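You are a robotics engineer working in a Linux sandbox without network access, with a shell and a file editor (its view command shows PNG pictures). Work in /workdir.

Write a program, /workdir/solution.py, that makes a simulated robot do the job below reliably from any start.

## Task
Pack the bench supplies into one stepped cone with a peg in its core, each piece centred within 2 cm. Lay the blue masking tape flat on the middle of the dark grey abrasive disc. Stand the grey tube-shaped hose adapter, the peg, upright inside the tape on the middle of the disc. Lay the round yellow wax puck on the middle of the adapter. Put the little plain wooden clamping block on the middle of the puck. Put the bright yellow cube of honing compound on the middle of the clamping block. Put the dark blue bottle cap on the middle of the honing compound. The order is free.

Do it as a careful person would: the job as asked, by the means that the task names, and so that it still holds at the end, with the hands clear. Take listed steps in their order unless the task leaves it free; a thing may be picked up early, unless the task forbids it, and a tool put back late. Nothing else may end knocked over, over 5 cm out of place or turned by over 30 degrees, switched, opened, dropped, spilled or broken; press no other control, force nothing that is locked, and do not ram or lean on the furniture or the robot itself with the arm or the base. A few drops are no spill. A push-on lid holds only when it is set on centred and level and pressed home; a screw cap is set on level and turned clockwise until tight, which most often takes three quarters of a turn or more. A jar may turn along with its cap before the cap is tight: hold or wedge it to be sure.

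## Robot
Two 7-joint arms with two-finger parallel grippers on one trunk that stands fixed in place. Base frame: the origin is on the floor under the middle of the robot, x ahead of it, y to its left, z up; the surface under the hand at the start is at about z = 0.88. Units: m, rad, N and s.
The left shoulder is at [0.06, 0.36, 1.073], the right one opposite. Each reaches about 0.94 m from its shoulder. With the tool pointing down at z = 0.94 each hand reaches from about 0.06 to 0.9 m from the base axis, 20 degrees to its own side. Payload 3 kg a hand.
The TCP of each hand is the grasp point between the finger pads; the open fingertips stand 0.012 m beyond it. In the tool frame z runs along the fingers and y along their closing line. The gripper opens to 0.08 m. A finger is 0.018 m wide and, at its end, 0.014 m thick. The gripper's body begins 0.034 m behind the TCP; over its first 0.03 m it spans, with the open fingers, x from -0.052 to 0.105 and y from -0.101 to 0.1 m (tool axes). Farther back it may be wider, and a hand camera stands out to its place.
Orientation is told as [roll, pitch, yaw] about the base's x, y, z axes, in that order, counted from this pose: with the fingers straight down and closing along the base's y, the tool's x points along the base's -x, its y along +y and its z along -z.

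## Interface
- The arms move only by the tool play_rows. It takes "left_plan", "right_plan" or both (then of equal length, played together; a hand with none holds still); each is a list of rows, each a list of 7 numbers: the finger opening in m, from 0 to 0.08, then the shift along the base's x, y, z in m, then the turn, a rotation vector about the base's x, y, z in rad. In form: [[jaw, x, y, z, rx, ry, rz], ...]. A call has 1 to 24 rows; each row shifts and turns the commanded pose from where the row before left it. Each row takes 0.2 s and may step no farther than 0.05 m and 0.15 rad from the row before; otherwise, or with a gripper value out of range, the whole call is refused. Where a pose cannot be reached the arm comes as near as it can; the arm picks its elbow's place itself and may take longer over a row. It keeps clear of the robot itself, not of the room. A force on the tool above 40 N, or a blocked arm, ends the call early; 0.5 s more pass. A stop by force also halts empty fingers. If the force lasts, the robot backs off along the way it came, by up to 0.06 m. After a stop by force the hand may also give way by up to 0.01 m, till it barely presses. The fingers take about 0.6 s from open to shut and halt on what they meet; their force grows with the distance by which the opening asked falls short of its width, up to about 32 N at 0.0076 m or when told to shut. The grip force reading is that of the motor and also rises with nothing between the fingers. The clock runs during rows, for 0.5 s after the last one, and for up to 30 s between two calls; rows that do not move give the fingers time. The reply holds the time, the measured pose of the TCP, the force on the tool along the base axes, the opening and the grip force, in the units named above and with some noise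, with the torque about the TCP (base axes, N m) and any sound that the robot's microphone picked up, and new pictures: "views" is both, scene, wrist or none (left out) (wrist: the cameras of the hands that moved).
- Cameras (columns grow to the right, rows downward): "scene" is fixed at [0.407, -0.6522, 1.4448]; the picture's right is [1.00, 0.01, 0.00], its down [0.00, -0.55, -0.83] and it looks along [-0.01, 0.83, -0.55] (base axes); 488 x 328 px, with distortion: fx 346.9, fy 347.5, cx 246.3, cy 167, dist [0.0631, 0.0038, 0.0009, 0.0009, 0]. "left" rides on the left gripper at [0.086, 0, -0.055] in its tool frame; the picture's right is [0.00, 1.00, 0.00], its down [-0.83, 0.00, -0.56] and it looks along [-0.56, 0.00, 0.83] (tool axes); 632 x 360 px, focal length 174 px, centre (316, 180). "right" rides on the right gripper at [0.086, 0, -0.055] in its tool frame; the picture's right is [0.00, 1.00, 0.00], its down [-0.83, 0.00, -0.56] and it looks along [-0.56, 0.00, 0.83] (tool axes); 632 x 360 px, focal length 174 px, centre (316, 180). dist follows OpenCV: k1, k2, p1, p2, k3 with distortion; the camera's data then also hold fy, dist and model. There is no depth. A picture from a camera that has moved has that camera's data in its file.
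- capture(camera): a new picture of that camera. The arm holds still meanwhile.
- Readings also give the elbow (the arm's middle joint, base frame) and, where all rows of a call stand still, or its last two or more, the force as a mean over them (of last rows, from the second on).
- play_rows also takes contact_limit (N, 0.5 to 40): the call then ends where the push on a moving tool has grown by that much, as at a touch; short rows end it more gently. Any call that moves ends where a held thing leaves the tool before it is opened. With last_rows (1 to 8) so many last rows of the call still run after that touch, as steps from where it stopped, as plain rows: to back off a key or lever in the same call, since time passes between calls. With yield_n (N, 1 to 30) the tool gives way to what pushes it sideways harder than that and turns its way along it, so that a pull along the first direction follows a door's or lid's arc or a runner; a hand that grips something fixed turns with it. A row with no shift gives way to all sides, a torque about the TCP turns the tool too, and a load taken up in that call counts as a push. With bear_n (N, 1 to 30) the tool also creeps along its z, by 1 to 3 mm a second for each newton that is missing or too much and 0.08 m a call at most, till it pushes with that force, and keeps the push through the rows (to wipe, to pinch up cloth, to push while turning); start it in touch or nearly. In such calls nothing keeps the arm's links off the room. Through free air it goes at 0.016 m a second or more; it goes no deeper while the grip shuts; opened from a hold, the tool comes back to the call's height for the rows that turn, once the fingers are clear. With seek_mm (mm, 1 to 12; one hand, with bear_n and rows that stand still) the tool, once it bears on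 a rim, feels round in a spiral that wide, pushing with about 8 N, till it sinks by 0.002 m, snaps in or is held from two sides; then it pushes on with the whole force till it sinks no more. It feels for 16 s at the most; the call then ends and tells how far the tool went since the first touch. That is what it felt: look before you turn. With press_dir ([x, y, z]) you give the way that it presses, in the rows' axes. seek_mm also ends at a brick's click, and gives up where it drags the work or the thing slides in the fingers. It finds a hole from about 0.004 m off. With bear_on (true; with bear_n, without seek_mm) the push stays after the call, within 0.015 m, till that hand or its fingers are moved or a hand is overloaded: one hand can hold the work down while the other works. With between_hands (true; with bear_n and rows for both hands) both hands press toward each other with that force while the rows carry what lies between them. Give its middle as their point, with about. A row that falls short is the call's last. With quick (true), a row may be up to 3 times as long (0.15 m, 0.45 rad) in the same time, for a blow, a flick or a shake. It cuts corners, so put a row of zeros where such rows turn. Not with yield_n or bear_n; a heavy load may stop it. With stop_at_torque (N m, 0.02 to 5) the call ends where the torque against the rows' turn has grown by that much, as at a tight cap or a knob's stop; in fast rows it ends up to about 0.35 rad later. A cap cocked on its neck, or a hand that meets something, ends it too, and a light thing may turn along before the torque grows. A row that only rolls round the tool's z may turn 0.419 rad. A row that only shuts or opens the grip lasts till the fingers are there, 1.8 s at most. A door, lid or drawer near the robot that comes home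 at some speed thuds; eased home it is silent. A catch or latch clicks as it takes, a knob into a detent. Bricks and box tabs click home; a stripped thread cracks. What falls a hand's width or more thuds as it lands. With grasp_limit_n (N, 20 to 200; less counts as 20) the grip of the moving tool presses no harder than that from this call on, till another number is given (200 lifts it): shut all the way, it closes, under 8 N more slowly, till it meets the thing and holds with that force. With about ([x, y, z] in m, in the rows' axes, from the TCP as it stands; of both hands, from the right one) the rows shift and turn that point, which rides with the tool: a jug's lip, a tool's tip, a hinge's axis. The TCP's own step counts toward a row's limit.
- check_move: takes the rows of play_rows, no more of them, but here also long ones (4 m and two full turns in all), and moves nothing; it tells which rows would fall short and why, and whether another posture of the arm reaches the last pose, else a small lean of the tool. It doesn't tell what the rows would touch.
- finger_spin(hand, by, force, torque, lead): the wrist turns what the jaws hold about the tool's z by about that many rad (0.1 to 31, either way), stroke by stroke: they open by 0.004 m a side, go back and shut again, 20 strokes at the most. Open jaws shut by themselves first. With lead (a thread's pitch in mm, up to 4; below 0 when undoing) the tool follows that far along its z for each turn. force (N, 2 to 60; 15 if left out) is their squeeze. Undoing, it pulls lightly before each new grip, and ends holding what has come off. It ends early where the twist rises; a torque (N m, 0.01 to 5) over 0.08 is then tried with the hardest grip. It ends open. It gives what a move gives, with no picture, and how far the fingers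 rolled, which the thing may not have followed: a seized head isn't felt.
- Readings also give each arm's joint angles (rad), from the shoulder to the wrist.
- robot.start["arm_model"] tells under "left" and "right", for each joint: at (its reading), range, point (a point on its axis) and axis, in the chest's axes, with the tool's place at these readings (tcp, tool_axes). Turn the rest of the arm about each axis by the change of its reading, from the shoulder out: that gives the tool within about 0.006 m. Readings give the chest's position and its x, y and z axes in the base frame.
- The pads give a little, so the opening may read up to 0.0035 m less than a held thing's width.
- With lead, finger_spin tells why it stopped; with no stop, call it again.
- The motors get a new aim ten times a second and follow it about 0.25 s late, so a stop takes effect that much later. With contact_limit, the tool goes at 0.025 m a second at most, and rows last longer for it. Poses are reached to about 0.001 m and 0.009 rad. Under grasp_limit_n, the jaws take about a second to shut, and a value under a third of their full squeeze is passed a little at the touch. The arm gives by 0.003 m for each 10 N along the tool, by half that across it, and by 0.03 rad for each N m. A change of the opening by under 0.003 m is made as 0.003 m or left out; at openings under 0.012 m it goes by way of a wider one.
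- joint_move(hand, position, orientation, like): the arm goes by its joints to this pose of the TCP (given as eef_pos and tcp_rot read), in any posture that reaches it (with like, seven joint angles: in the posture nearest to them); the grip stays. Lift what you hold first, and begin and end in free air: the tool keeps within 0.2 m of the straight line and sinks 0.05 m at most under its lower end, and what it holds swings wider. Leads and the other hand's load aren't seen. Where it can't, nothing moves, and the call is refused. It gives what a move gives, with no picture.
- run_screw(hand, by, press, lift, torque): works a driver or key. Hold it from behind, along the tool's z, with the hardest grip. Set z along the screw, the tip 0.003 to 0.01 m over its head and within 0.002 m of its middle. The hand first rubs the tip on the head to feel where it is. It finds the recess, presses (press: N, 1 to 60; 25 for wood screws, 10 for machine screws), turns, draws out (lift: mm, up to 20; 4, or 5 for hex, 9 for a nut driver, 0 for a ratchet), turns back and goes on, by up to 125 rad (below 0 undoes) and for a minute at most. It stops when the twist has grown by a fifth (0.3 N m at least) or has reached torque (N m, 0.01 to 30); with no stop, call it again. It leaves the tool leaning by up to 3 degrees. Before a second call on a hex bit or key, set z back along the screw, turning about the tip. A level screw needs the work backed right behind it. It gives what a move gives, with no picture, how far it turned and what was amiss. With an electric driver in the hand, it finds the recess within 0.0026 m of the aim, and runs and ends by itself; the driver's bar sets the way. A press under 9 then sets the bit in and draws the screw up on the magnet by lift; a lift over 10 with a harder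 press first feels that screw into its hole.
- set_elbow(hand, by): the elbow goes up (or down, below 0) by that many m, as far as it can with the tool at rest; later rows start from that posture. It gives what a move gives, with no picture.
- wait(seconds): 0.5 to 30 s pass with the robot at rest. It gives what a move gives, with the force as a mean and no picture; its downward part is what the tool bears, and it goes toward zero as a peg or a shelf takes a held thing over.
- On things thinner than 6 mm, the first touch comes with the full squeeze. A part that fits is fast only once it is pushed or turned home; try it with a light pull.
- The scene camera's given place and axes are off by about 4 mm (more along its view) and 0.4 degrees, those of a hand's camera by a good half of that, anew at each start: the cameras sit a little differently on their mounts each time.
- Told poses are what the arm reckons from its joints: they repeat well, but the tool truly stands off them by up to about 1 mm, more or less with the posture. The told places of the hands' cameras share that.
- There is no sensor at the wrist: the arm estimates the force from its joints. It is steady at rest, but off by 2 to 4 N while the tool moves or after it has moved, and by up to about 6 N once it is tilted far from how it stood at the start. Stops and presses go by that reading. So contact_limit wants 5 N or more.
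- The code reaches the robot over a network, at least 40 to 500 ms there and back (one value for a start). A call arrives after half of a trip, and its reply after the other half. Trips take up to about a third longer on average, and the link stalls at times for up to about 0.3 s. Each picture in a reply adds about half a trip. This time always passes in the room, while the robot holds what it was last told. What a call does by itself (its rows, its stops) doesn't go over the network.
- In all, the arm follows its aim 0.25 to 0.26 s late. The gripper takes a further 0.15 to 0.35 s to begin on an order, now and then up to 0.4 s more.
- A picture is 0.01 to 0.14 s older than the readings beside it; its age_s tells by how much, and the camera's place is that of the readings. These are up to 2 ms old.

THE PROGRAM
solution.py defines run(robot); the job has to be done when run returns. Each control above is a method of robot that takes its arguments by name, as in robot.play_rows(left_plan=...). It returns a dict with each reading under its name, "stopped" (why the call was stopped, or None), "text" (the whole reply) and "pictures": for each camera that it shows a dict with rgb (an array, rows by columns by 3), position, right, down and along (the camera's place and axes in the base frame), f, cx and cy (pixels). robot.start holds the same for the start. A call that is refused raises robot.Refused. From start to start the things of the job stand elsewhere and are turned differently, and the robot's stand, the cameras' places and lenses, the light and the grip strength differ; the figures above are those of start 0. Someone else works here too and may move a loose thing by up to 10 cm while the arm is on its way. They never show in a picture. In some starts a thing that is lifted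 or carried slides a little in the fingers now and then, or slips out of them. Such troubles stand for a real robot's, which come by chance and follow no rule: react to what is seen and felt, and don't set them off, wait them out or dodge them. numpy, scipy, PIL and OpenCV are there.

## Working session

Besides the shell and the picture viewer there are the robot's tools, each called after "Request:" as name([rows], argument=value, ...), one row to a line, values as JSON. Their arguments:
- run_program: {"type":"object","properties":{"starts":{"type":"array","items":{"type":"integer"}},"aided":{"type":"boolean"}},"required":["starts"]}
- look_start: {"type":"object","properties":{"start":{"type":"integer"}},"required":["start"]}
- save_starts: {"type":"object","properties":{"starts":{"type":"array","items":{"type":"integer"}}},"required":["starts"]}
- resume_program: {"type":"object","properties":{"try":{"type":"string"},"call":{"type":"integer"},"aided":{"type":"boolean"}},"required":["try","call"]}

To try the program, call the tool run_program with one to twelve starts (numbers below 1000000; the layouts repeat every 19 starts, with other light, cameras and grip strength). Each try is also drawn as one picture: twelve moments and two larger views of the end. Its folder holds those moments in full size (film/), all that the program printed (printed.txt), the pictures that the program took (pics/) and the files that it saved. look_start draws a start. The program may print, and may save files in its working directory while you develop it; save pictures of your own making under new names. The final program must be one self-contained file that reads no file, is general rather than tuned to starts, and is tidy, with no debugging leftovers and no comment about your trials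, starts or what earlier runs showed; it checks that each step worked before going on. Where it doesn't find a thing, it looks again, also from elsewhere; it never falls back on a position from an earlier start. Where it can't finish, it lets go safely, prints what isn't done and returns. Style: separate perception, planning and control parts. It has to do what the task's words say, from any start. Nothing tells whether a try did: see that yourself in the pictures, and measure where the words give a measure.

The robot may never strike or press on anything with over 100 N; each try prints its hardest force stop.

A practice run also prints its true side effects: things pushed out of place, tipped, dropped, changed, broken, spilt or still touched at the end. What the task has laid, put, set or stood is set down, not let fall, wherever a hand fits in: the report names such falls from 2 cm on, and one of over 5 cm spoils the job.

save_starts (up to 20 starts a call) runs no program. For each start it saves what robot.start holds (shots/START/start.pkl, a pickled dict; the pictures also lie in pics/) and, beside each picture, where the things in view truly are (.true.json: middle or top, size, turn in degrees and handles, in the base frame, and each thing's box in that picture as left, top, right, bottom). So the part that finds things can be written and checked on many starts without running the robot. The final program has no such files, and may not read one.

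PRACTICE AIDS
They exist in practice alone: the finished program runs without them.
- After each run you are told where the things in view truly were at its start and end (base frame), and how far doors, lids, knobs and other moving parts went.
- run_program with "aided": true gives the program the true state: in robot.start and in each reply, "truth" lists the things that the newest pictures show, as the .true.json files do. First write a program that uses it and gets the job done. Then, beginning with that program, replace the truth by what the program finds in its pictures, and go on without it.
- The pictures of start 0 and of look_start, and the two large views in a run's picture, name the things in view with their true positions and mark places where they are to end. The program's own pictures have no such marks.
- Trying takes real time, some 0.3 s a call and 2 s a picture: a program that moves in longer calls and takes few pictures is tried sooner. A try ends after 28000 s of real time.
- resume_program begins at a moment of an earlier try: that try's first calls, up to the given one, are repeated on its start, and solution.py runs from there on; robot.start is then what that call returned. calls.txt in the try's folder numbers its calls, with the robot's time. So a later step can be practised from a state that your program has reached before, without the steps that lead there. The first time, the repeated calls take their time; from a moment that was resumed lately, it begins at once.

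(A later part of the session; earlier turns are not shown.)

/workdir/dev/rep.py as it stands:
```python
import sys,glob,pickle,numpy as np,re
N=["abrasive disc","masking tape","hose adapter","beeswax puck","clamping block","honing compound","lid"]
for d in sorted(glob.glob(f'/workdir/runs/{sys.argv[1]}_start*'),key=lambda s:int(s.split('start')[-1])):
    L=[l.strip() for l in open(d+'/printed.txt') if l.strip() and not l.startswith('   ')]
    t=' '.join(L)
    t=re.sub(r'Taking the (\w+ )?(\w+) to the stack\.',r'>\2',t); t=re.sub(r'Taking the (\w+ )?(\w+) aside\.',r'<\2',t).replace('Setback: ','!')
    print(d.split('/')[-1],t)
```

Request:
run_program(starts=[3,4,6,10,17,18], aided=true)

```text
start 3: the program ran to its end; ended at 332 s after 181 calls; force stops 0; side effects: none; picture: runs/006_start3/film.png
truly, at the start (base frame, m): masking tape middle [0.418, 0.177, 0.892], turned -172.0 degrees; abrasive disc middle [0.45, -0.064, 0.884], turned -5.0 degrees; hose adapter middle [0.327, 0.418, 0.925], turned -124.0 degrees; beeswax puck middle [0.364, -0.422, 0.891], turned -80.0 degrees; clamping block middle [0.613, -0.167, 0.893], turned -11.0 degrees; honing compound middle [0.312, -0.226, 0.893], turned 2.0 degrees; lid middle [0.48, -0.361, 0.888], turned -90.0 degrees; worn carbide insert middle [0.579, 0.17, 0.954], turned -108.0 degrees; helical cutterhead middle [0.579, 0.18, 0.923], turned -90.0 degrees; walnut panel middle [0.609, -0.321, 0.889], turned -90.0 degrees; cutterhead cradle middle [0.579, 0.17, 0.903], turned -90.0 degrees; carbide insert middle [0.562, -0.07, 0.885], turned -81.0 degrees; carbide insert middle [0.586, -0.07, 0.885], turned -63.0 degrees; insert tray middle [0.574, -0.05, 0.888], turned -90.0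 degrees; carbide insert middle [0.562, -0.03, 0.885], turned -90.0 degrees; brass brush middle [0.661, 0.169, 0.889], turned -87.0 degrees
truly, at the end (base frame, m): masking tape middle [0.448, -0.065, 0.901], turned -175.0 degrees; abrasive disc middle [0.45, -0.064, 0.884], turned -5.0 degrees; hose adapter middle [0.446, -0.065, 0.934], turned 176.0 degrees; beeswax puck middle [0.445, -0.066, 0.99], turned -80.0 degrees; clamping block middle [0.446, -0.064, 1.014], turned 18.0 degrees; honing compound middle [0.448, -0.064, 1.04], turned 30.0 degrees; lid middle [0.448, -0.064, 1.061], turned -61.0 degrees; beech blank middle [0.374, -0.561, 0.9], turned -85.0 degrees; wax tin lid middle [0.504, -0.581, 0.916], turned -90.0 degrees; wax tin middle [0.504, -0.581, 0.899], turned -90.0 degrees; wooden mallet middle [0.494, -0.741, 0.91], turned 2.0 degrees

start 4: the program ran to its end; ended at 369 s after 194 calls; force stops 0; side effects: none; picture: runs/006_start4/film.png
truly, at the start (base frame, m): masking tape middle [0.451, 0.225, 0.892], turned -97.0 degrees; abrasive disc middle [0.382, 0.04, 0.884], turned -43.0 degrees; hose adapter middle [0.378, 0.473, 0.925], turned -7.0 degrees; beeswax puck middle [0.321, -0.19, 0.891], turned -162.0 degrees; clamping block middle [0.455, -0.169, 0.893], turned -26.0 degrees; honing compound middle [0.297, -0.32, 0.893], turned -96.0 degrees; lid middle [0.442, -0.23, 0.888], turned -90.0 degrees; worn carbide insert middle [0.579, 0.27, 0.954], turned -108.0 degrees; insert screw middle [0.579, 0.27, 0.951], turned -90.0 degrees; walnut panel middle [0.571, -0.19, 0.889], turned -90.0 degrees; helical cutterhead middle [0.579, 0.28, 0.923], turned -90.0 degrees; sanding block middle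 [0.546, -0.35, 0.895], turned -5.0 degrees; brass brush middle [0.661, 0.269, 0.889], turned -87.0 degrees; cutterhead cradle middle [0.579, 0.27, 0.903], turned -90.0 degrees; bench dog middle [0.734, 0.319, 0.891], turned -10.0 degrees; bench dog middle [0.742, 0.159, 0.891], turned 5.0 degrees
truly, at the end (base frame, m): masking tape middle [0.38, 0.038, 0.901], turned -101.0 degrees; abrasive disc middle [0.382, 0.04, 0.884], turned -43.0 degrees; hose adapter middle [0.383, 0.039, 0.934], turned -67.0 degrees; beeswax puck middle [0.382, 0.042, 0.99], turned -162.0 degrees; clamping block middle [0.38, 0.042, 1.014], turned -27.0 degrees; honing compound middle [0.38, 0.042, 1.04], turned -127.0 degrees; lid middle [0.377, 0.041, 1.061], turned -59.0 degrees; beech blank middle [0.336, -0.43, 0.9], turned -85.0 degrees; wax tin lid middle [0.466, -0.45, 0.916], turned -90.0 degrees; wooden mallet middle [0.456, -0.61, 0.91], turned 2.0 degrees; wax tin middle [0.466, -0.45, 0.899], turned -90.0 degrees; waterstone middle [0.574, 0.56, 0.898], turned -90.0 degrees

start 6: the program ran to its end; ended at 375 s after 230 calls; force stops 0; side effects: none; picture: runs/006_start6/film.png
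truly, at the start (base frame, m): masking tape middle [0.424, 0.288, 0.892], turned 10.0 degrees; abrasive disc middle [0.433, 0.106, 0.884], turned -75.0 degrees; hose adapter middle [0.302, 0.608, 0.925], turned 82.0 degrees; beeswax puck middle [0.367, -0.134, 0.891], turned -3.0 degrees; clamping block middle [0.715, -0.094, 0.893], turned -35.0 degrees; honing compound middle [0.3, -0.353, 0.893], turned 108.0 degrees; lid middle [0.48, -0.183, 0.888], turned -90.0 degrees; worn carbide insert middle [0.579, 0.22, 0.954], turned -108.0 degrees; helical cutterhead middle [0.579, 0.23, 0.923], turned -90.0 degrees; waterstone middle [0.574, 0.51, 0.898], turned -90.0 degrees; cutterhead cradle middle [0.579, 0.22, 0.903], turned -90.0 degrees; walnut panel middle [0.609, -0.143, 0.889], turned -90.0 degrees; carbide insert middle [0.586, -0.02, 0.885], turned -63.0 degrees; carbide insert middle [0.562, -0.02, 0.885], turned -81.0 degrees; bench chisel middle [0.659, 0.504, 0.891], turned 180.0 degrees; insert tray middle [0.574, 0.0, 0.888], turned -90.0 degrees
truly, at the end (base frame, m): masking tape middle [0.432, 0.104, 0.901], turned 13.0 degrees; abrasive disc middle [0.433, 0.106, 0.884], turned -75.0 degrees; hose adapter middle [0.434, 0.104, 0.934], turned 22.0 degrees; beeswax puck middle [0.433, 0.102, 0.99], turned -50.0 degrees; clamping block middle [0.432, 0.105, 1.014], turned -37.0 degrees; honing compound middle [0.433, 0.105, 1.04], turned 77.0 degrees; lid middle [0.433, 0.106, 1.061], turned -90.0 degrees; beech blank middle [0.374, -0.383, 0.9], turned -85.0 degrees; wooden mallet middle [0.494, -0.563, 0.91], turned 2.0 degrees; wax tin lid middle [0.504, -0.403, 0.916], turned -90.0 degrees; waterstone middle [0.574, 0.51, 0.898], turned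 -90.0 degrees; wax tin middle [0.504, -0.403, 0.899], turned -90.0 degrees

start 10: the program ran to its end; ended at 351 s after 204 calls; force stops 0; side effects: none; picture: runs/006_start10/film.png
truly, at the start (base frame, m): masking tape middle [0.349, 0.247, 0.892], turned -106.0 degrees; abrasive disc middle [0.39, 0.024, 0.884], turned 31.0 degrees; hose adapter middle [0.413, 0.547, 0.925], turned 164.0 degrees; beeswax puck middle [0.331, -0.144, 0.891], turned 179.0 degrees; clamping block middle [0.616, -0.071, 0.893], turned -19.0 degrees; honing compound middle [0.439, -0.341, 0.893], turned -80.0 degrees; lid middle [0.438, -0.23, 0.888], turned -90.0 degrees; worn carbide insert middle [0.579, 0.27, 0.954], turned -108.0 degrees; helical cutterhead middle [0.579, 0.28, 0.923], turned -90.0 degrees; walnut panel middle [0.567, -0.19, 0.889], turned -90.0 degrees; cutterhead cradle middle [0.579, 0.27, 0.903], turned -90.0 degrees; sanding block middle [0.542, -0.35, 0.895], turned -5.0 degrees; brass brush middle [0.661, 0.269, 0.889], turned -87.0 degrees; carbide insert middle [0.562, 0.07, 0.885], turned -90.0 degrees; carbide insert middle [0.586, 0.07, 0.885], turned -72.0 degrees; insert tray middle [0.574, 0.05, 0.888], turned -90.0 degrees
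truly, at the end (base frame, m): masking tape middle [0.388, 0.023, 0.901], turned -104.0 degrees; abrasive disc middle [0.39, 0.024, 0.884], turned 31.0 degrees; hose adapter middle [0.389, 0.025, 0.934], turned 99.0 degrees; beeswax puck middle [0.39, 0.028, 0.99], turned -180.0 degrees; clamping block middle [0.391, 0.027, 1.014], turned -20.0 degrees; honing compound middle [0.39, 0.025, 1.04], turned -51.0 degrees; lid middle [0.39, 0.025, 1.061], turned -117.0 degrees; beech blank middle [0.332, -0.43, 0.9], turned -85.0 degrees; wax tin lid middle [0.462, -0.45, 0.916], turned -90.0 degrees; wooden mallet middle [0.452, -0.61, 0.91], turned 2.0 degrees; wax tin middle [0.462, -0.45, 0.899], turned -90.0 degrees; waterstone middle [0.574, 0.56, 0.898], turned -90.0 degrees

start 17: the program ran to its end; ended at 266 s after 160 calls; force stops 0; side effects: none; picture: runs/006_start17/film.png
truly, at the start (base frame, m): masking tape middle [0.5, 0.159, 0.892], turned -90.0 degrees; abrasive disc middle [0.529, -0.004, 0.884], turned -16.0 degrees; hose adapter middle [0.506, 0.497, 0.925], turned 24.0 degrees; beeswax puck middle [0.446, -0.209, 0.891], turned -150.0 degrees; clamping block middle [0.814, -0.106, 0.893], turned 101.0 degrees; honing compound middle [0.421, -0.341, 0.893], turned -172.0 degrees; lid middle [0.58, -0.291, 0.888], turned -90.0 degrees; worn carbide insert middle [0.679, 0.27, 0.954], turned -108.0 degrees; helical cutterhead middle [0.679, 0.28, 0.923], turned -90.0 degrees; cutterhead cradle middle [0.679, 0.27, 0.903], turned -90.0 degrees; walnut panel middle [0.709, -0.251, 0.889], turned -90.0 degrees; carbide insert middle [0.662, 0.07, 0.885], turned -90.0 degrees; carbide insert middle [0.686, 0.07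, 0.885], turned -72.0 degrees; insert tray middle [0.674, 0.05, 0.888], turned -90.0 degrees; carbide insert middle [0.662, 0.03, 0.885], turned -81.0 degrees; brass brush middle [0.761, 0.269, 0.889], turned -87.0 degrees
truly, at the end (base frame, m): masking tape middle [0.526, -0.002, 0.901], turned -96.0 degrees; abrasive disc middle [0.529, -0.004, 0.884], turned -16.0 degrees; hose adapter middle [0.526, -0.002, 0.934], turned -36.0 degrees; beeswax puck middle [0.527, -0.005, 0.99], turned -151.0 degrees; clamping block middle [0.527, -0.004, 1.014], turned 132.0 degrees; honing compound middle [0.526, -0.003, 1.04], turned -52.0 degrees; lid middle [0.527, -0.004, 1.061], turned -60.0 degrees; beech blank middle [0.474, -0.491, 0.9], turned -85.0 degrees; wax tin lid middle [0.604, -0.511, 0.916], turned -90.0 degrees

start 18: the program ran to its end; ended at 761 s after 531 calls; force stops 25, the hardest at 52 N; side effects: clamp pad was dropped, not set down; picture: runs/006_start18/film.png
truly, at the start (base frame, m): masking tape middle [0.391, 0.047, 0.892], turned -78.0 degrees; abrasive disc middle [0.486, -0.146, 0.884], turned 16.0 degrees; hose adapter middle [0.43, 0.387, 0.925], turned -97.0 degrees; beeswax puck middle [0.359, -0.445, 0.891], turned 112.0 degrees; clamping block middle [0.548, -0.317, 0.893], turned -43.0 degrees; honing compound middle [0.533, -0.513, 0.893], turned 28.0 degrees; lid middle [0.53, -0.402, 0.888], turned -90.0 degrees; beech blank middle [0.424, -0.602, 0.9], turned -85.0 degrees; wax tin lid middle [0.554, -0.622, 0.916], turned -90.0 degrees; sanding block middle [0.634, -0.522, 0.895], turned -5.0 degrees; wax tin middle [0.554, -0.622, 0.899], turned -90.0 degrees; worn carbide insert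 middle [0.629, 0.17, 0.954], turned -108.0 degrees; walnut panel middle [0.659, -0.362, 0.889], turned -90.0 degrees; helical cutterhead middle [0.629, 0.18, 0.923], turned -90.0 degrees; carbide insert middle [0.612, -0.03, 0.885], turned -90.0 degrees; carbide insert middle [0.612, -0.07, 0.885], turned -81.0 degrees
truly, at the end (base frame, m): masking tape middle [0.483, -0.145, 0.901], turned -77.0 degrees; abrasive disc middle [0.486, -0.146, 0.884], turned 16.0 degrees; hose adapter middle [0.486, -0.145, 0.934], turned -128.0 degrees; beeswax puck middle [0.485, -0.146, 0.99], turned -119.0 degrees; clamping block middle [0.485, -0.148, 1.014], turned 31.0 degrees; honing compound middle [0.485, -0.148, 1.04], turned 136.0 degrees; lid middle [0.483, -0.147, 1.061], turned -60.0 degrees; beech blank middle [0.424, -0.602, 0.9], turned -85.0 degrees; wax tin lid middle [0.554, -0.622, 0.916], turned -90.0 degrees; wax tin middle [0.554, -0.622, 0.899], turned -90.0 degrees
```

```bash
cd /workdir; python3 dev/rep.py 006
```

```text
006_start3 >tape The masking tape has slid in the fingers. >adapter >puck >block >compound The honing compound has slid in the fingers. The honing compound has slid in the fingers. >cap >cap The stack is complete.
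006_start4 >tape >adapter The hose adapter has slid in the fingers. The hose adapter has slid in the fingers. >puck >block >compound Searching for the bottle cap. >cap The stack is complete.
006_start6 >tape The masking tape has slid in the fingers. >adapter >puck !the wax puck slipped out of the fingers. >puck !the wax puck slipped out of the fingers. >puck >block !the clamping block slipped out of the fingers. >block >compound >cap The stack is complete.
006_start10 >tape >adapter The hose adapter has slid in the fingers. >puck Looking from where the hand is: the left hand did not reach its place. !the wax puck slipped out of the fingers. >puck Looking from where the hand is: the left hand did not reach its place. !the wax puck slipped out of the fingers. >puck >block >compound >cap The stack is complete.
006_start17 >tape >adapter >puck >block >compound >cap The stack is complete.
006_start18 >tape >adapter >puck >block >compound Searching for the abrasive disc. <compound The honing compound has slid in the fingers. Looking from where the hand is: the left hand did not reach its place. !the honing compound did not get to its goal. Searching for the masking tape. Searching for the abrasive disc. !the left hand did not reach its place. Searching for the abrasive disc. <adapter >tape >adapter <compound >puck >block >compound >cap The stack is complete.
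```

```bash
cd /workdir && ls && wc -l src/*.py && cat src/p1_model.py src/p2_pieces.py
```

```text
dev
pics
runs
shots
solution.py
src
start0
  131 src/p1_model.py
  171 src/p2_pieces.py
  295 src/p3_see.py
  274 src/p4_search.py
  331 src/p5_plan.py
  386 src/p6_control.py
 1588 total
"""Stacks the bench supplies into one stepped cone.

The file has four parts: the models of the pieces and the hand, perception
(silhouette fitting in the hand cameras' pictures), planning (grips, set-downs
and carrying paths) and control (the arms and the job itself).
"""
import math
from collections import Counter
from dataclasses import dataclass, replace

import cv2
import numpy as np
from scipy import ndimage
from scipy.optimize import least_squares
from scipy.spatial import ConvexHull
from scipy.spatial.transform import Rotation

# =============================================================================
# Models
# =============================================================================

BENCH_Z = 0.88
UP = np.array([0.0, 0.0, 1.0])
TOOL_DOWN = np.diag([-1.0, 1.0, -1.0])
SHOULDERS = {"left": np.array([0.06, 0.36, 1.073]), "right": np.array([0.06, -0.36, 1.073])}
HANDS = tuple(SHOULDERS)


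def turn(vector):
    """The rotation matrix of a rotation vector."""
    return cv2.Rodrigues(np.asarray(vector, float))[0]


def turn_between(start, end):
    """The rotation vector, about the base's axes, from one orientation to another."""
    return Rotation.from_matrix(end @ start.T).as_rotvec()


def tool_axes(yaw=0.0, pitch=0.0, roll=0.0):
    return Rotation.from_euler("xyz", [roll, pitch, yaw]).as_matrix() @ TOOL_DOWN


def unit(vector):
    return vector / max(np.linalg.norm(vector), 1e-12)


def angle_between(a, b):
    return math.acos(np.clip(unit(a) @ unit(b), -1.0, 1.0))


def apart(a, b):
    """The distance of two places as seen from above."""
    return math.hypot(a[0] - b[0], a[1] - b[1])


def upright(direction):
    """The smallest rotation that makes a direction point up."""
    direction = np.asarray(direction, float)
    axis = np.cross(direction, UP)
    if np.linalg.norm(axis) < 1e-9:
        axis = np.array([1.0, 0.0, 0.0])
    return turn(unit(axis) * angle_between(direction, UP))


def ramp(value, zero, one):
    """Runs from 0 at `zero` to 1 at `one`."""
    return np.clip((value - zero) / (one - zero), 0.0, 1.0)


@dataclass
class Pose:
    axes: np.ndarray
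    place: np.ndarray

    def __matmul__(self, other):
        return Pose(self.axes @ other.axes, self.apply(other.place))

    def apply(self, points):
        return points @ self.axes.T + self.place

    def local(self, points):
        return (points - self.place) @ self.axes

    def inverse(self):
        return Pose(self.axes.T, -self.axes.T @ self.place)

    def shifted(self, shift):
        return Pose(self.axes, self.place + shift)

    def is_near(self, other, distance, angle):
        return (np.linalg.norm(self.place - other.place) <= distance
                and np.linalg.norm(turn_between(self.axes, other.axes)) <= angle)


class Solid:
    """A convex body."""

    def __init__(self, corners):
        self.corners = np.asarray(corners, float)
        self.planes = np.unique(ConvexHull(self.corners).equations.round(6), axis=0)

    def hides(self, points, eye, margin):
        """Which of the points cannot be seen from the eye."""
        sight = eye - points
        sight /= np.linalg.norm(sight, axis=1, keepdims=True)
        height = points @ self.planes[:, :3].T + self.planes[:, 3] - margin
        slope = sight @ self.planes[:, :3].T
        reach = -height / np.where(np.abs(slope) < 1e-9, 1e-9, slope)
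        enter = np.where(slope < 0, reach, -np.inf).max(axis=1)
        leave = np.where(slope >= 0, reach, np.inf).min(axis=1)
        return ((leave > np.maximum(enter, 4 * margin))
                & (enter < np.linalg.norm(eye - points, axis=1)))


def circle(radius, z, count=48):
    angles = np.linspace(0, 2 * math.pi, count, endpoint=False)
    return np.c_[radius * np.cos(angles), radius * np.sin(angles), np.full(count, z)]


def revolved(*rings):
    """The convex body through circles given as (radius, z)."""
    return Solid(np.vstack([circle(radius, z) for radius, z in rings]))


def prism(*levels):
    """The convex body through rectangles given as (half x, half y, z)."""
    return Solid([(i * x, j * y, z) for x, y, z in levels for i in (-1, 1) for j in (-1, 1)])


def box(xs, ys, zs):
    return Solid([(x, y, z) for x in xs for y in ys for z in zs])


# How much a colour looks like each material. Colours are given against the
# bench's wood: red = log(R/G), blue = log(B/G), light = log(G).

def like_grey(red, blue, light):
    return (ramp(blue, 0.05, 0.10) * ramp(blue, 0.32, 0.24)
            * ramp(red, -0.01, -0.04) * ramp(red, -0.24, -0.17))


def like_disc(red, blue, light):
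    return like_grey(red, blue, light) * ramp(light, -0.2, -0.4) * ramp(light, -2.0, -1.5)


def like_adapter(red, blue, light):
    pale = like_grey(red, blue, light) * ramp(light, 0.25, 0.05)
    bore = ramp(light, -1.0, -1.4) * ramp(blue, 0.32, 0.24) * ramp(red - blue, 0.15, 0.0)
    return np.maximum(pale, bore)


def like_tape(red, blue, light):
    return ramp(blue, 0.25, 0.45) * ramp(red, -0.14, -0.28)


def like_cap(red, blue, light):
    return (ramp(blue, 0.17, 0.28) * ramp(red, -0.07, -0.12) * ramp(red, -0.40, -0.30)
            * ramp(light, -0.3, -0.55))


def warm_hue(red, blue):
    """About 0 for lemon yellow, 0.2 for wax, 0.4 for pale wood and 0.6 for dark wood."""
    return red / np.maximum(red - blue, 0.05)


def like_puck(red, blue, light):
    hue = warm_hue(red, blue)
    return ramp(red - blue, 0.22, 0.38) * ramp(hue, 0.02, 0.07) * ramp(hue, 0.32, 0.25)


def like_block(red, blue, light):
    hue = warm_hue(red, blue)
    return ramp(red - blue, 0.10, 0.22) * ramp(hue, 0.21, 0.28) * ramp(hue, 0.60, 0.50)


def like_compound(red, blue, light):
    return ramp(red - blue, 0.30, 0.55) * ramp(warm_hue(red, blue), 0.09, 0.04)


def like_bench(red, blue, light):
    not_grey = ramp(red - blue + 0.2 * np.minimum(light, 0), -0.16, -0.10)
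    not_pink = ramp(red + 0.5 * blue, 0.06, 0.035)
    return ramp(red - blue, 0.21, 0.14) * not_grey * not_pink * ramp(light, -0.75, -0.5)


@dataclass
class Pinch:
    """A place where the fingers can take a piece, in its frame."""
    middle: tuple
    line: tuple
    width: float
    cost: float = 0.0


@dataclass(eq=False)
class Piece:
    """A piece's frame lies in its middle, with z up as it is to be stacked."""
    name: str
    parts: list
    colour: object
    pinches: tuple = ()
    round: bool = True
    ups: tuple = ((0, 0, 1),)    # which of its directions are to point up in the stack
    spare_ups: tuple = ()        # which will do where it cannot be turned that way
    lying_ups: tuple = ()        # which others may point up after a fall
    bore: float = 0.0            # the radius at which a ring's colour ends inside
    pale: bool = False           # whether it also ends where its hue goes on darker

    def __post_init__(self):
        self.corners = np.vstack([part.corners for part in self.parts])
        self.height = np.ptp(self.corners[:, 2])
        self.radius = np.linalg.norm(self.corners[:, :2], axis=1).max()

    def foot(self, pose):
        return pose.apply(self.corners)[:, 2].min()

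    def top(self, pose):
        return pose.apply(self.corners)[:, 2].max()

    def resting(self, axes, xy, level):
        """Its pose when it rests at a level, turned as given."""
        pose = Pose(axes, np.array([xy[0], xy[1], 0.0]))
        return pose.shifted(UP * (level - self.foot(pose)))

    def tilt(self, pose):
        return min(angle_between(pose.axes @ up, UP) for up in self.ups + self.spare_ups)


X, Y = (1, 0, 0), (0, 1, 0)
MIDDLE = (0, 0, 0)
EITHER_WAY = ((0, 0, 1), (0, 0, -1))

DISC = Piece("abrasive disc", [revolved((0.0685, -0.0043), (0.0685, 0.0043))], like_disc)
TAPE = Piece(
    "masking tape", [revolved((0.056, -0.0125), (0.056, 0.0125))], like_tape,
    (Pinch((0, 0.047, 0), Y, 0.018), Pinch((0, -0.047, 0), Y, 0.018)), ups=EITHER_WAY, bore=0.041)
ADAPTER = Piece(
    "hose adapter",
    [revolved((0.026, -0.045), (0.029, -0.014)), revolved((0.031, -0.014), (0.032, 0.017)),
     revolved((0.033, 0.017), (0.0335, 0.045))], like_adapter,
    (Pinch((0, 0, 0.023), Y, 0.067), Pinch((0, 0, 0.034), Y, 0.067, 1.0),
     Pinch((0, 0, -0.028), Y, 0.054, 5.0)),
    spare_ups=((0, 0, -1),), lying_ups=((1, 0, -0.09),), pale=True)
PUCK = Piece(
    "wax puck", [revolved((0.0352, -0.011), (0.036, -0.009), (0.036, 0.009), (0.035, 0.011))],
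    like_puck, (Pinch(MIDDLE, Y, 0.072),), ups=EITHER_WAY, lying_ups=(X,))
BLOCK = Piece(
    "clamping block", [prism((0.024, 0.0198, -0.013), (0.024, 0.0198, 0.013))], like_block,
    (Pinch(MIDDLE, X, 0.048), Pinch(MIDDLE, Y, 0.04), Pinch(MIDDLE, (0, 0, 1), 0.026)),
    round=False, ups=EITHER_WAY, spare_ups=(Y, X))
COMPOUND = Piece(
    "honing compound",
    [Solid(np.vstack([
        prism((0.016, 0.0174, -0.013), (0.017, 0.0187, -0.0105)).corners,
        prism((0.017, 0.0097, 0.011), (0.016, 0.0075, 0.013)).corners + (0, 0.0018, 0)]))],
    like_compound,
    (Pinch(MIDDLE, X, 0.036), Pinch(MIDDLE, Y, 0.038, 12.0), Pinch(MIDDLE, (0, 0, 1), 0.026)),
    round=False, spare_ups=(X, (-1, 0, 0), (0, 0, -1)), lying_ups=((0, -1, -0.33), (0, 1, -0.5)))
CAP = Piece(
    "bottle cap", [revolved((0.0148, -0.008), (0.0148, 0.006), (0.014, 0.008))], like_cap,
    (Pinch(MIDDLE, Y, 0.03),), ups=EITHER_WAY, lying_ups=(X,))

PIECES = (DISC, TAPE, ADAPTER, PUCK, BLOCK, COMPOUND, CAP)
SUPPORT = {TAPE: DISC, ADAPTER: DISC, PUCK: ADAPTER, BLOCK: PUCK, COMPOUND: BLOCK, CAP: COMPOUND}

FINGER_TIP = 0.012
FULL_OPENING = 0.08
PALM_DEPTH = 0.034
PALM = box((-0.028, 0.028), (-0.101, 0.101), (-0.06, -PALM_DEPTH))


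def finger_solids(opening):
    """The fingertips and their shanks, in the tool's frame."""
    solids = []
    for side in (-1, 1):
        inner = side * opening / 2
        solids.append(box((-0.009, 0.009), (inner, inner + side * 0.014), (-0.01, FINGER_TIP)))
        solids.append(Solid([(x, inner + side * y, z) for x in (-0.011, 0.011)
                             for y, z in ((0.005, -0.008), (0.016, -0.008),
                                          (0.014, -0.036), (0.036, -0.036))]))
    return solids


def finger_points(opening):
    """Points on the fingers' undersides and outer faces, in the tool's frame."""
    profile = ((0.0, FINGER_TIP), (0.007, FINGER_TIP), (0.014, FINGER_TIP), (0.016, -0.008),
               (0.026, -0.022))
    return np.array([(x, side * (opening / 2 + y), z)
                     for side in (-1, 1) for x in (-0.009, 0.0, 0.009) for y, z in profile])


def patch(xs, ys, z, spacing):
    spans = [np.linspace(low, high, math.ceil((high - low) / spacing) + 1) for low, high in (xs, ys)]
    return np.array([(x, y, z) for x in spans[0] for y in spans[1]])


# The gripper's flat body, the camera's stalk across it and the wrist's column.
BODY_POINTS = np.vstack(
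    [patch((-0.034, 0.034), (-0.103, 0.103), z, spacing)
     for z, spacing in ((-PALM_DEPTH, 0.013), (-0.065, 0.025), (-0.1, 0.025), (-0.15, 0.035))]
    + [patch((-0.054, 0.107), (-0.028, 0.028), z, 0.015) for z in (-PALM_DEPTH, -0.075)]
    + [circle(0.055, z, 12) for z in (-0.12, -0.17, -0.22, -0.27)])
```

```bash
cd /workdir && cat src/p3_see.py
```

```text
# =============================================================================
# Perception
# =============================================================================

class Mount:
    """How a hand camera truly sits against its told place, in its own axes."""

    SPREAD = np.array([0.002, 0.002, 0.003, 0.004, 0.004, 0.004])

    def __init__(self):
        self.set(np.zeros(6))

    def set(self, error):
        self.error = np.array(error)
        self.offset = Pose(turn(error[3:]), self.error[:3])


class View:
    """One picture of a hand camera."""

    # Edges are told mainly by hue, since shadows and highlights shift those of brightness.
    EDGE_MIX = np.array([[1.0, 0.0, 0.1], [-1.1, -0.9, 0.1], [0.0, 1.0, 0.1]], np.float32)

    def __init__(self, picture, mount, tool, opening):
        self.mount, self.tool = mount, tool
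        axes = np.array([picture["right"], picture["down"], picture["along"]], float).T
        self.told = Pose(Rotation.from_matrix(axes).as_matrix(), np.array(picture["position"]))
        self.focal = np.array([picture["f"], picture.get("fy", picture["f"])])
        self.centre = np.array([picture["cx"], picture["cy"]]) - 0.5
        self.rgb = cv2.GaussianBlur(np.asarray(picture["rgb"], np.float32), (0, 0), 0.6)
        self.size = np.array(self.rgb.shape[1::-1])
        self.gripper = [(solid, tool) for solid in finger_solids(opening) + [PALM]]
        self.open_field = self._open_field()
        self.colours = self._against_bench()
        self.edge_colours = self.rgb @ self.EDGE_MIX
        self._likeness = {}

    @property
    def camera(self):
        return self.told @ self.mount.offset

    def project(self, points):
        """Pixels and depths of points."""
        local = self.camera.local(points)
        depth = local[..., 2]
        return local[..., :2] / np.maximum(depth, 1e-3)[..., None] * self.focal + self.centre, depth

    def contains(self, pixels, border=0):
        return ((pixels >= border) & (pixels <= self.size - 1 - border)).all(axis=-1)

    def likeness(self, colour):
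        if colour not in self._likeness:
            self._likeness[colour] = colour(*self.colours).astype(np.float32)
        return self._likeness[colour]

    def _open_field(self):
        """1 where the gripper doesn't stand in the picture."""
        mask = np.ones(self.rgb.shape[:2], np.uint8)
        for solid, pose in self.gripper:
            pixels = self.project(pose.apply(solid.corners))[0].round().astype(np.int32)
            cv2.fillConvexPoly(mask, cv2.convexHull(pixels), 0)
        return cv2.erode(mask, np.ones((11, 11), np.uint8)).astype(np.float32)

    def _against_bench(self):
        """The picture's colours, freed of exposure and cast by the bench's wood."""
        logs = np.log(self.rgb + 6)
        planes = [logs[..., 0] - logs[..., 1], logs[..., 2] - logs[..., 1], logs[..., 1]]
        red, blue, light = (plane[::3, ::3][self.open_field[::3, ::3] > 0] for plane in planes)
        wood = (red > 0.04) & (red < 0.28) & (blue < -0.08) & (blue > -0.33) & (light > 4.7)
        if wood.sum() < 200:
            return [plane - usual for plane, usual in zip(planes, (0.16, -0.2, 5.15))]
        return [plane - np.median(few[wood]) for plane, few in zip(planes, (red, blue, light))]


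def sample(image, pixels):
    pixels = np.asarray(pixels, np.float32)
    return cv2.remap(image, pixels[..., 0], pixels[..., 1], cv2.INTER_LINEAR,
                     borderMode=cv2.BORDER_REPLICATE)


def along_polygon(points, pixels, spacing):
    """Evenly spaced points on a closed polygon, with its outward normals in the picture."""
    steps = np.roll(pixels, -1, axis=0) - pixels
    lengths = np.linalg.norm(steps, axis=1) + 1e-9
    ends = np.cumsum(lengths)
    count = int(np.clip(ends[-1] / spacing, 20, 70))
    at = (np.arange(count) + 0.5) * ends[-1] / count
    edge = np.searchsorted(ends, at)
    share = 1 - (ends[edge] - at) / lengths[edge]
    on_edge = points[edge] + share[:, None] * (np.roll(points, -1, axis=0) - points)[edge]
    normals = steps[edge][:, ::-1] * (1, -1) / lengths[edge, None]
    outward = np.sign((normals * (pixels[edge] - pixels.mean(axis=0))).sum())
    return on_edge, normals * outward


def outline(piece, pose, view, others):
    """Points of a piece's outline in its frame, their normals, and the share in sight."""
    eye = view.camera.place
    points, normals = [], []
    for part in piece.parts:
        pixels, depth = view.project(pose.apply(part.corners))
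        if depth.min() < 0.015:
            return np.zeros((0, 3)), np.zeros((0, 2)), 0.0
        order = cv2.convexHull(pixels.astype(np.float32), returnPoints=False)[:, 0]
        rim, rim_normals = along_polygon(part.corners[order], pixels[order], 3.0)
        keep = np.ones(len(rim), bool)
        for other in piece.parts:
            if other is not part:
                beyond = rim + 0.1 * (rim - pose.local(eye)) / np.linalg.norm(rim - pose.local(eye))
                keep &= ~other.hides(beyond, pose.local(eye), -1e-4)
        points.append(rim[keep])
        normals.append(rim_normals[keep])
    if piece.bore and abs(pose.local(eye)[2]) > 0.3 * np.linalg.norm(pose.local(eye)):
        ring = circle(piece.bore, math.copysign(piece.height / 2, pose.local(eye)[2]))
        rim, rim_normals = along_polygon(ring, view.project(pose.apply(ring))[0], 3.0)
        points.append(rim)
        normals.append(-rim_normals)
    points, normals = np.vstack(points), np.vstack(normals)
    seen = in_sight(pose.apply(points), view, others)
    return points[seen], normals[seen], seen.mean()


def in_sight(points, view, others):
    eye = view.camera.place
    pixels, depth = view.project(points)
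    seen = view.contains(pixels, 3) & (depth > 0.015)
    for solid, pose in view.gripper + others:
        if seen.any():
            seen[seen] = ~solid.hides(pose.local(points[seen]), pose.local(eye), 0.0015)
    return seen


@dataclass
class Edges:
    """Where a picture shows a piece's edge, across each point of its expected outline."""
    view: View
    points: np.ndarray
    normals: np.ndarray
    pixels: np.ndarray
    weights: np.ndarray
    share: float

    def misses(self, pose):
        return ((self.view.project(pose.apply(self.points))[0] - self.pixels) * self.normals).sum(1)


def find_edges(piece, pose, view, others, reach):
    """Looks up to `reach` metres to either side of the outline for where its colour ends."""
    points, normals, share = outline(piece, pose, view, others)
    if len(points) < 6:
        return None
    pixels, depth = view.project(pose.apply(points))
    span = float(np.clip(reach * view.focal[0] / depth.mean(), 2.5, 22))
    offsets = np.arange(-math.ceil(span) - 4, math.ceil(span) + 4.1, 0.5)
    lines = pixels[:, None] + offsets[None, :, None] * normals[:, None]
    like = ndimage.uniform_filter1d(sample(view.likeness(piece.colour), lines), 3, axis=1)
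    ending = np.clip(np.roll(like, 5, axis=1) - np.roll(like, -5, axis=1), 0, 1)
    if piece.pale:
        light = sample(view.colours[2], lines)
        darkening = ramp(np.roll(light, 3, axis=1) - np.roll(light, -3, axis=1), 0.1, 0.6)
        ending = np.maximum(ending, darkening * np.roll(like, 5, axis=1))
    colours = sample(view.edge_colours, lines)
    steep = np.linalg.norm(np.roll(colours, -1, axis=1) - np.roll(colours, 1, axis=1), axis=2)
    score = ending * np.sqrt(steep) * np.exp(-0.5 * (offsets / span) ** 2) * (abs(offsets) <= span)
    rows = np.arange(len(points))
    rough = np.clip(score.argmax(axis=1), 4, len(offsets) - 5)
    near = rough[:, None] + np.arange(-3, 4)
    pull = steep[rows[:, None], near]
    pull = np.clip(pull - 0.6 * pull.max(axis=1, keepdims=True), 0, None) + 1e-6
    found = (offsets[near] * pull).sum(axis=1) / pull.sum(axis=1)
    weights = ramp(ending[rows, rough], 0.15, 0.6) * (score.max(axis=1) > 0)
    return Edges(view, points, normals, pixels + found[:, None] * normals, weights, share)


@dataclass
class Sighting:
    pose: Pose
    match: float    # share of the outline in sight on which the pictures show its edge
    fill: float     # how much its face has its colour
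    share: float    # share of the outline in sight in the best picture

    @property
    def quality(self):
        return self.match * ramp(self.fill, 0.0, 0.7) * ramp(self.share, 0.05, 0.3)


UNSEEN = Sighting(None, 0.0, 0.0, 0.0)


def best_of(sightings):
    return max(sightings, key=lambda sighting: sighting.quality, default=UNSEEN)


def freedom(slide, rise=0.0, yaw=0.0, lean=0.0):
    """The spread of a pose along and about the base's axes."""
    return np.diag([slide, slide, rise, lean, lean, yaw])


def on_level(piece, pose):
    """The spread of a piece that only slides and turns on what it rests on."""
    return freedom(0.02, yaw=0.0 if piece.round and abs(pose.axes[2, 2]) > 0.9 else 0.4)


def in_fingers(tool):
    """The spread of a piece that may have slid between the pads."""
    x, y, z = tool.axes.T
    spread = np.zeros((6, 6))
    spread[:3, :3] = np.c_[0.004 * x, 0.001 * y, 0.005 * z]
    spread[3:, 3:] = np.c_[0.01 * x, 0.08 * y, 0.02 * z]
    return spread


def fit(piece, start, views, spread, others=(), reaches=(0.012, 0.008, 0.004, 0.003)):
    """Shifts and turns a piece from a first guess till its outline lies on the pictures' edges.

    The columns of `spread` are the likely ways of change, as shift and turn.
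    """
    others, amounts, pose = list(others), np.zeros(6), start
    for reach in reaches:
        edges = [e for v in views if (e := find_edges(piece, pose, v, others, reach))]
        for blur in (4.0, 2.0, 1.0):
            normal, gradient = np.eye(6), -amounts
            for edge in edges:
                misses, slopes = edge.misses(pose), edge_slopes(edge, pose) @ spread
                scale = max(0.7, blur * 100 * reach)
                weights = edge.weights / (1 + (misses / scale) ** 2) ** 2
                normal = normal + slopes.T @ (slopes * weights[:, None])
                gradient = gradient - slopes.T @ (misses * weights)
            amounts = amounts + np.linalg.solve(normal, gradient)
            change = spread @ amounts
            pose = Pose(turn(change[3:]) @ start.axes, start.place + change[:3])
    return judge(piece, pose, views, others)


def edge_slopes(edge, pose):
    """How the outline moves across itself, in pixels, as the piece shifts and turns."""
    camera, arms = edge.view.camera, edge.points @ pose.axes.T
    local = camera.local(arms + pose.place)
    across = edge.normals * edge.view.focal / local[:, 2:]
    by_shift = np.c_[across, -(across * local[:, :2]).sum(1) / local[:, 2]] @ camera.axes.T
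    return np.c_[by_shift, np.cross(arms, by_shift)]


def judge(piece, pose, views, others=()):
    """How well the pictures bear out a pose."""
    hits, total, fills, share = 0.0, 0, [], 0.0
    for view in views:
        edge = find_edges(piece, pose, view, list(others), 0.004)
        if edge is None:
            continue
        pixels, depth = view.project(pose.apply(edge.points))
        slack = 0.9 + 0.0008 * view.focal[0] / depth.mean()
        hits += (edge.weights * ramp(np.abs(edge.misses(pose)), 1.5 * slack, 0.7 * slack)).sum()
        total += len(pixels)
        share = max(share, edge.share)
        inward = np.array([0.003, 0.006, 0.009]) * view.focal[0] / depth.mean()
        inner = pixels[:, None] - inward[None, :, None] * edge.normals[:, None]
        fills.append(sample(view.likeness(piece.colour), inner).ravel())
    if not total:
        return Sighting(pose, 0.0, 0.0, 0.0)
    return Sighting(pose, hits / total, float(np.concatenate(fills).mean()), share)


def calibrate(mounts, views, poses):
    """Refines the cameras' mounts and the places of the pieces on the bench together."""
    pieces = list(poses)

    def unpack(values):
        for k, mount in enumerate(mounts):
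            mount.set(values[6 * k:6 * k + 6] * Mount.SPREAD)
        changes = values[6 * len(mounts):].reshape(-1, 3) * (0.01, 0.01, 0.3)
        return {piece: Pose(turn(UP * yaw) @ poses[piece].axes, poses[piece].place + (x, y, 0))
                for piece, (x, y, yaw) in zip(pieces, changes)}

    def misses(values, edges):
        moved = unpack(values)
        return np.concatenate([3 * values] + [e.weights * e.misses(moved[p]) for p, e in edges])

    values = np.concatenate([m.error / Mount.SPREAD for m in mounts] + [np.zeros(3 * len(pieces))])
    for reach in (0.008, 0.004):
        moved = unpack(values)
        edges = [(piece, edge) for piece in pieces for view in views
                 if (edge := find_edges(piece, moved[piece], view, solids(moved, piece), reach))
                 and edge.weights.mean() > 0.5]
        values = least_squares(misses, values, args=(edges,), loss="soft_l1", f_scale=0.7,
                               max_nfev=12).x
    return unpack(values)


def solids(poses, leave_out=None):
    """The bodies of the pieces whose poses are known."""
    return [(part, pose) for piece, pose in poses.items() if piece is not leave_out
            for part in piece.parts]
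```

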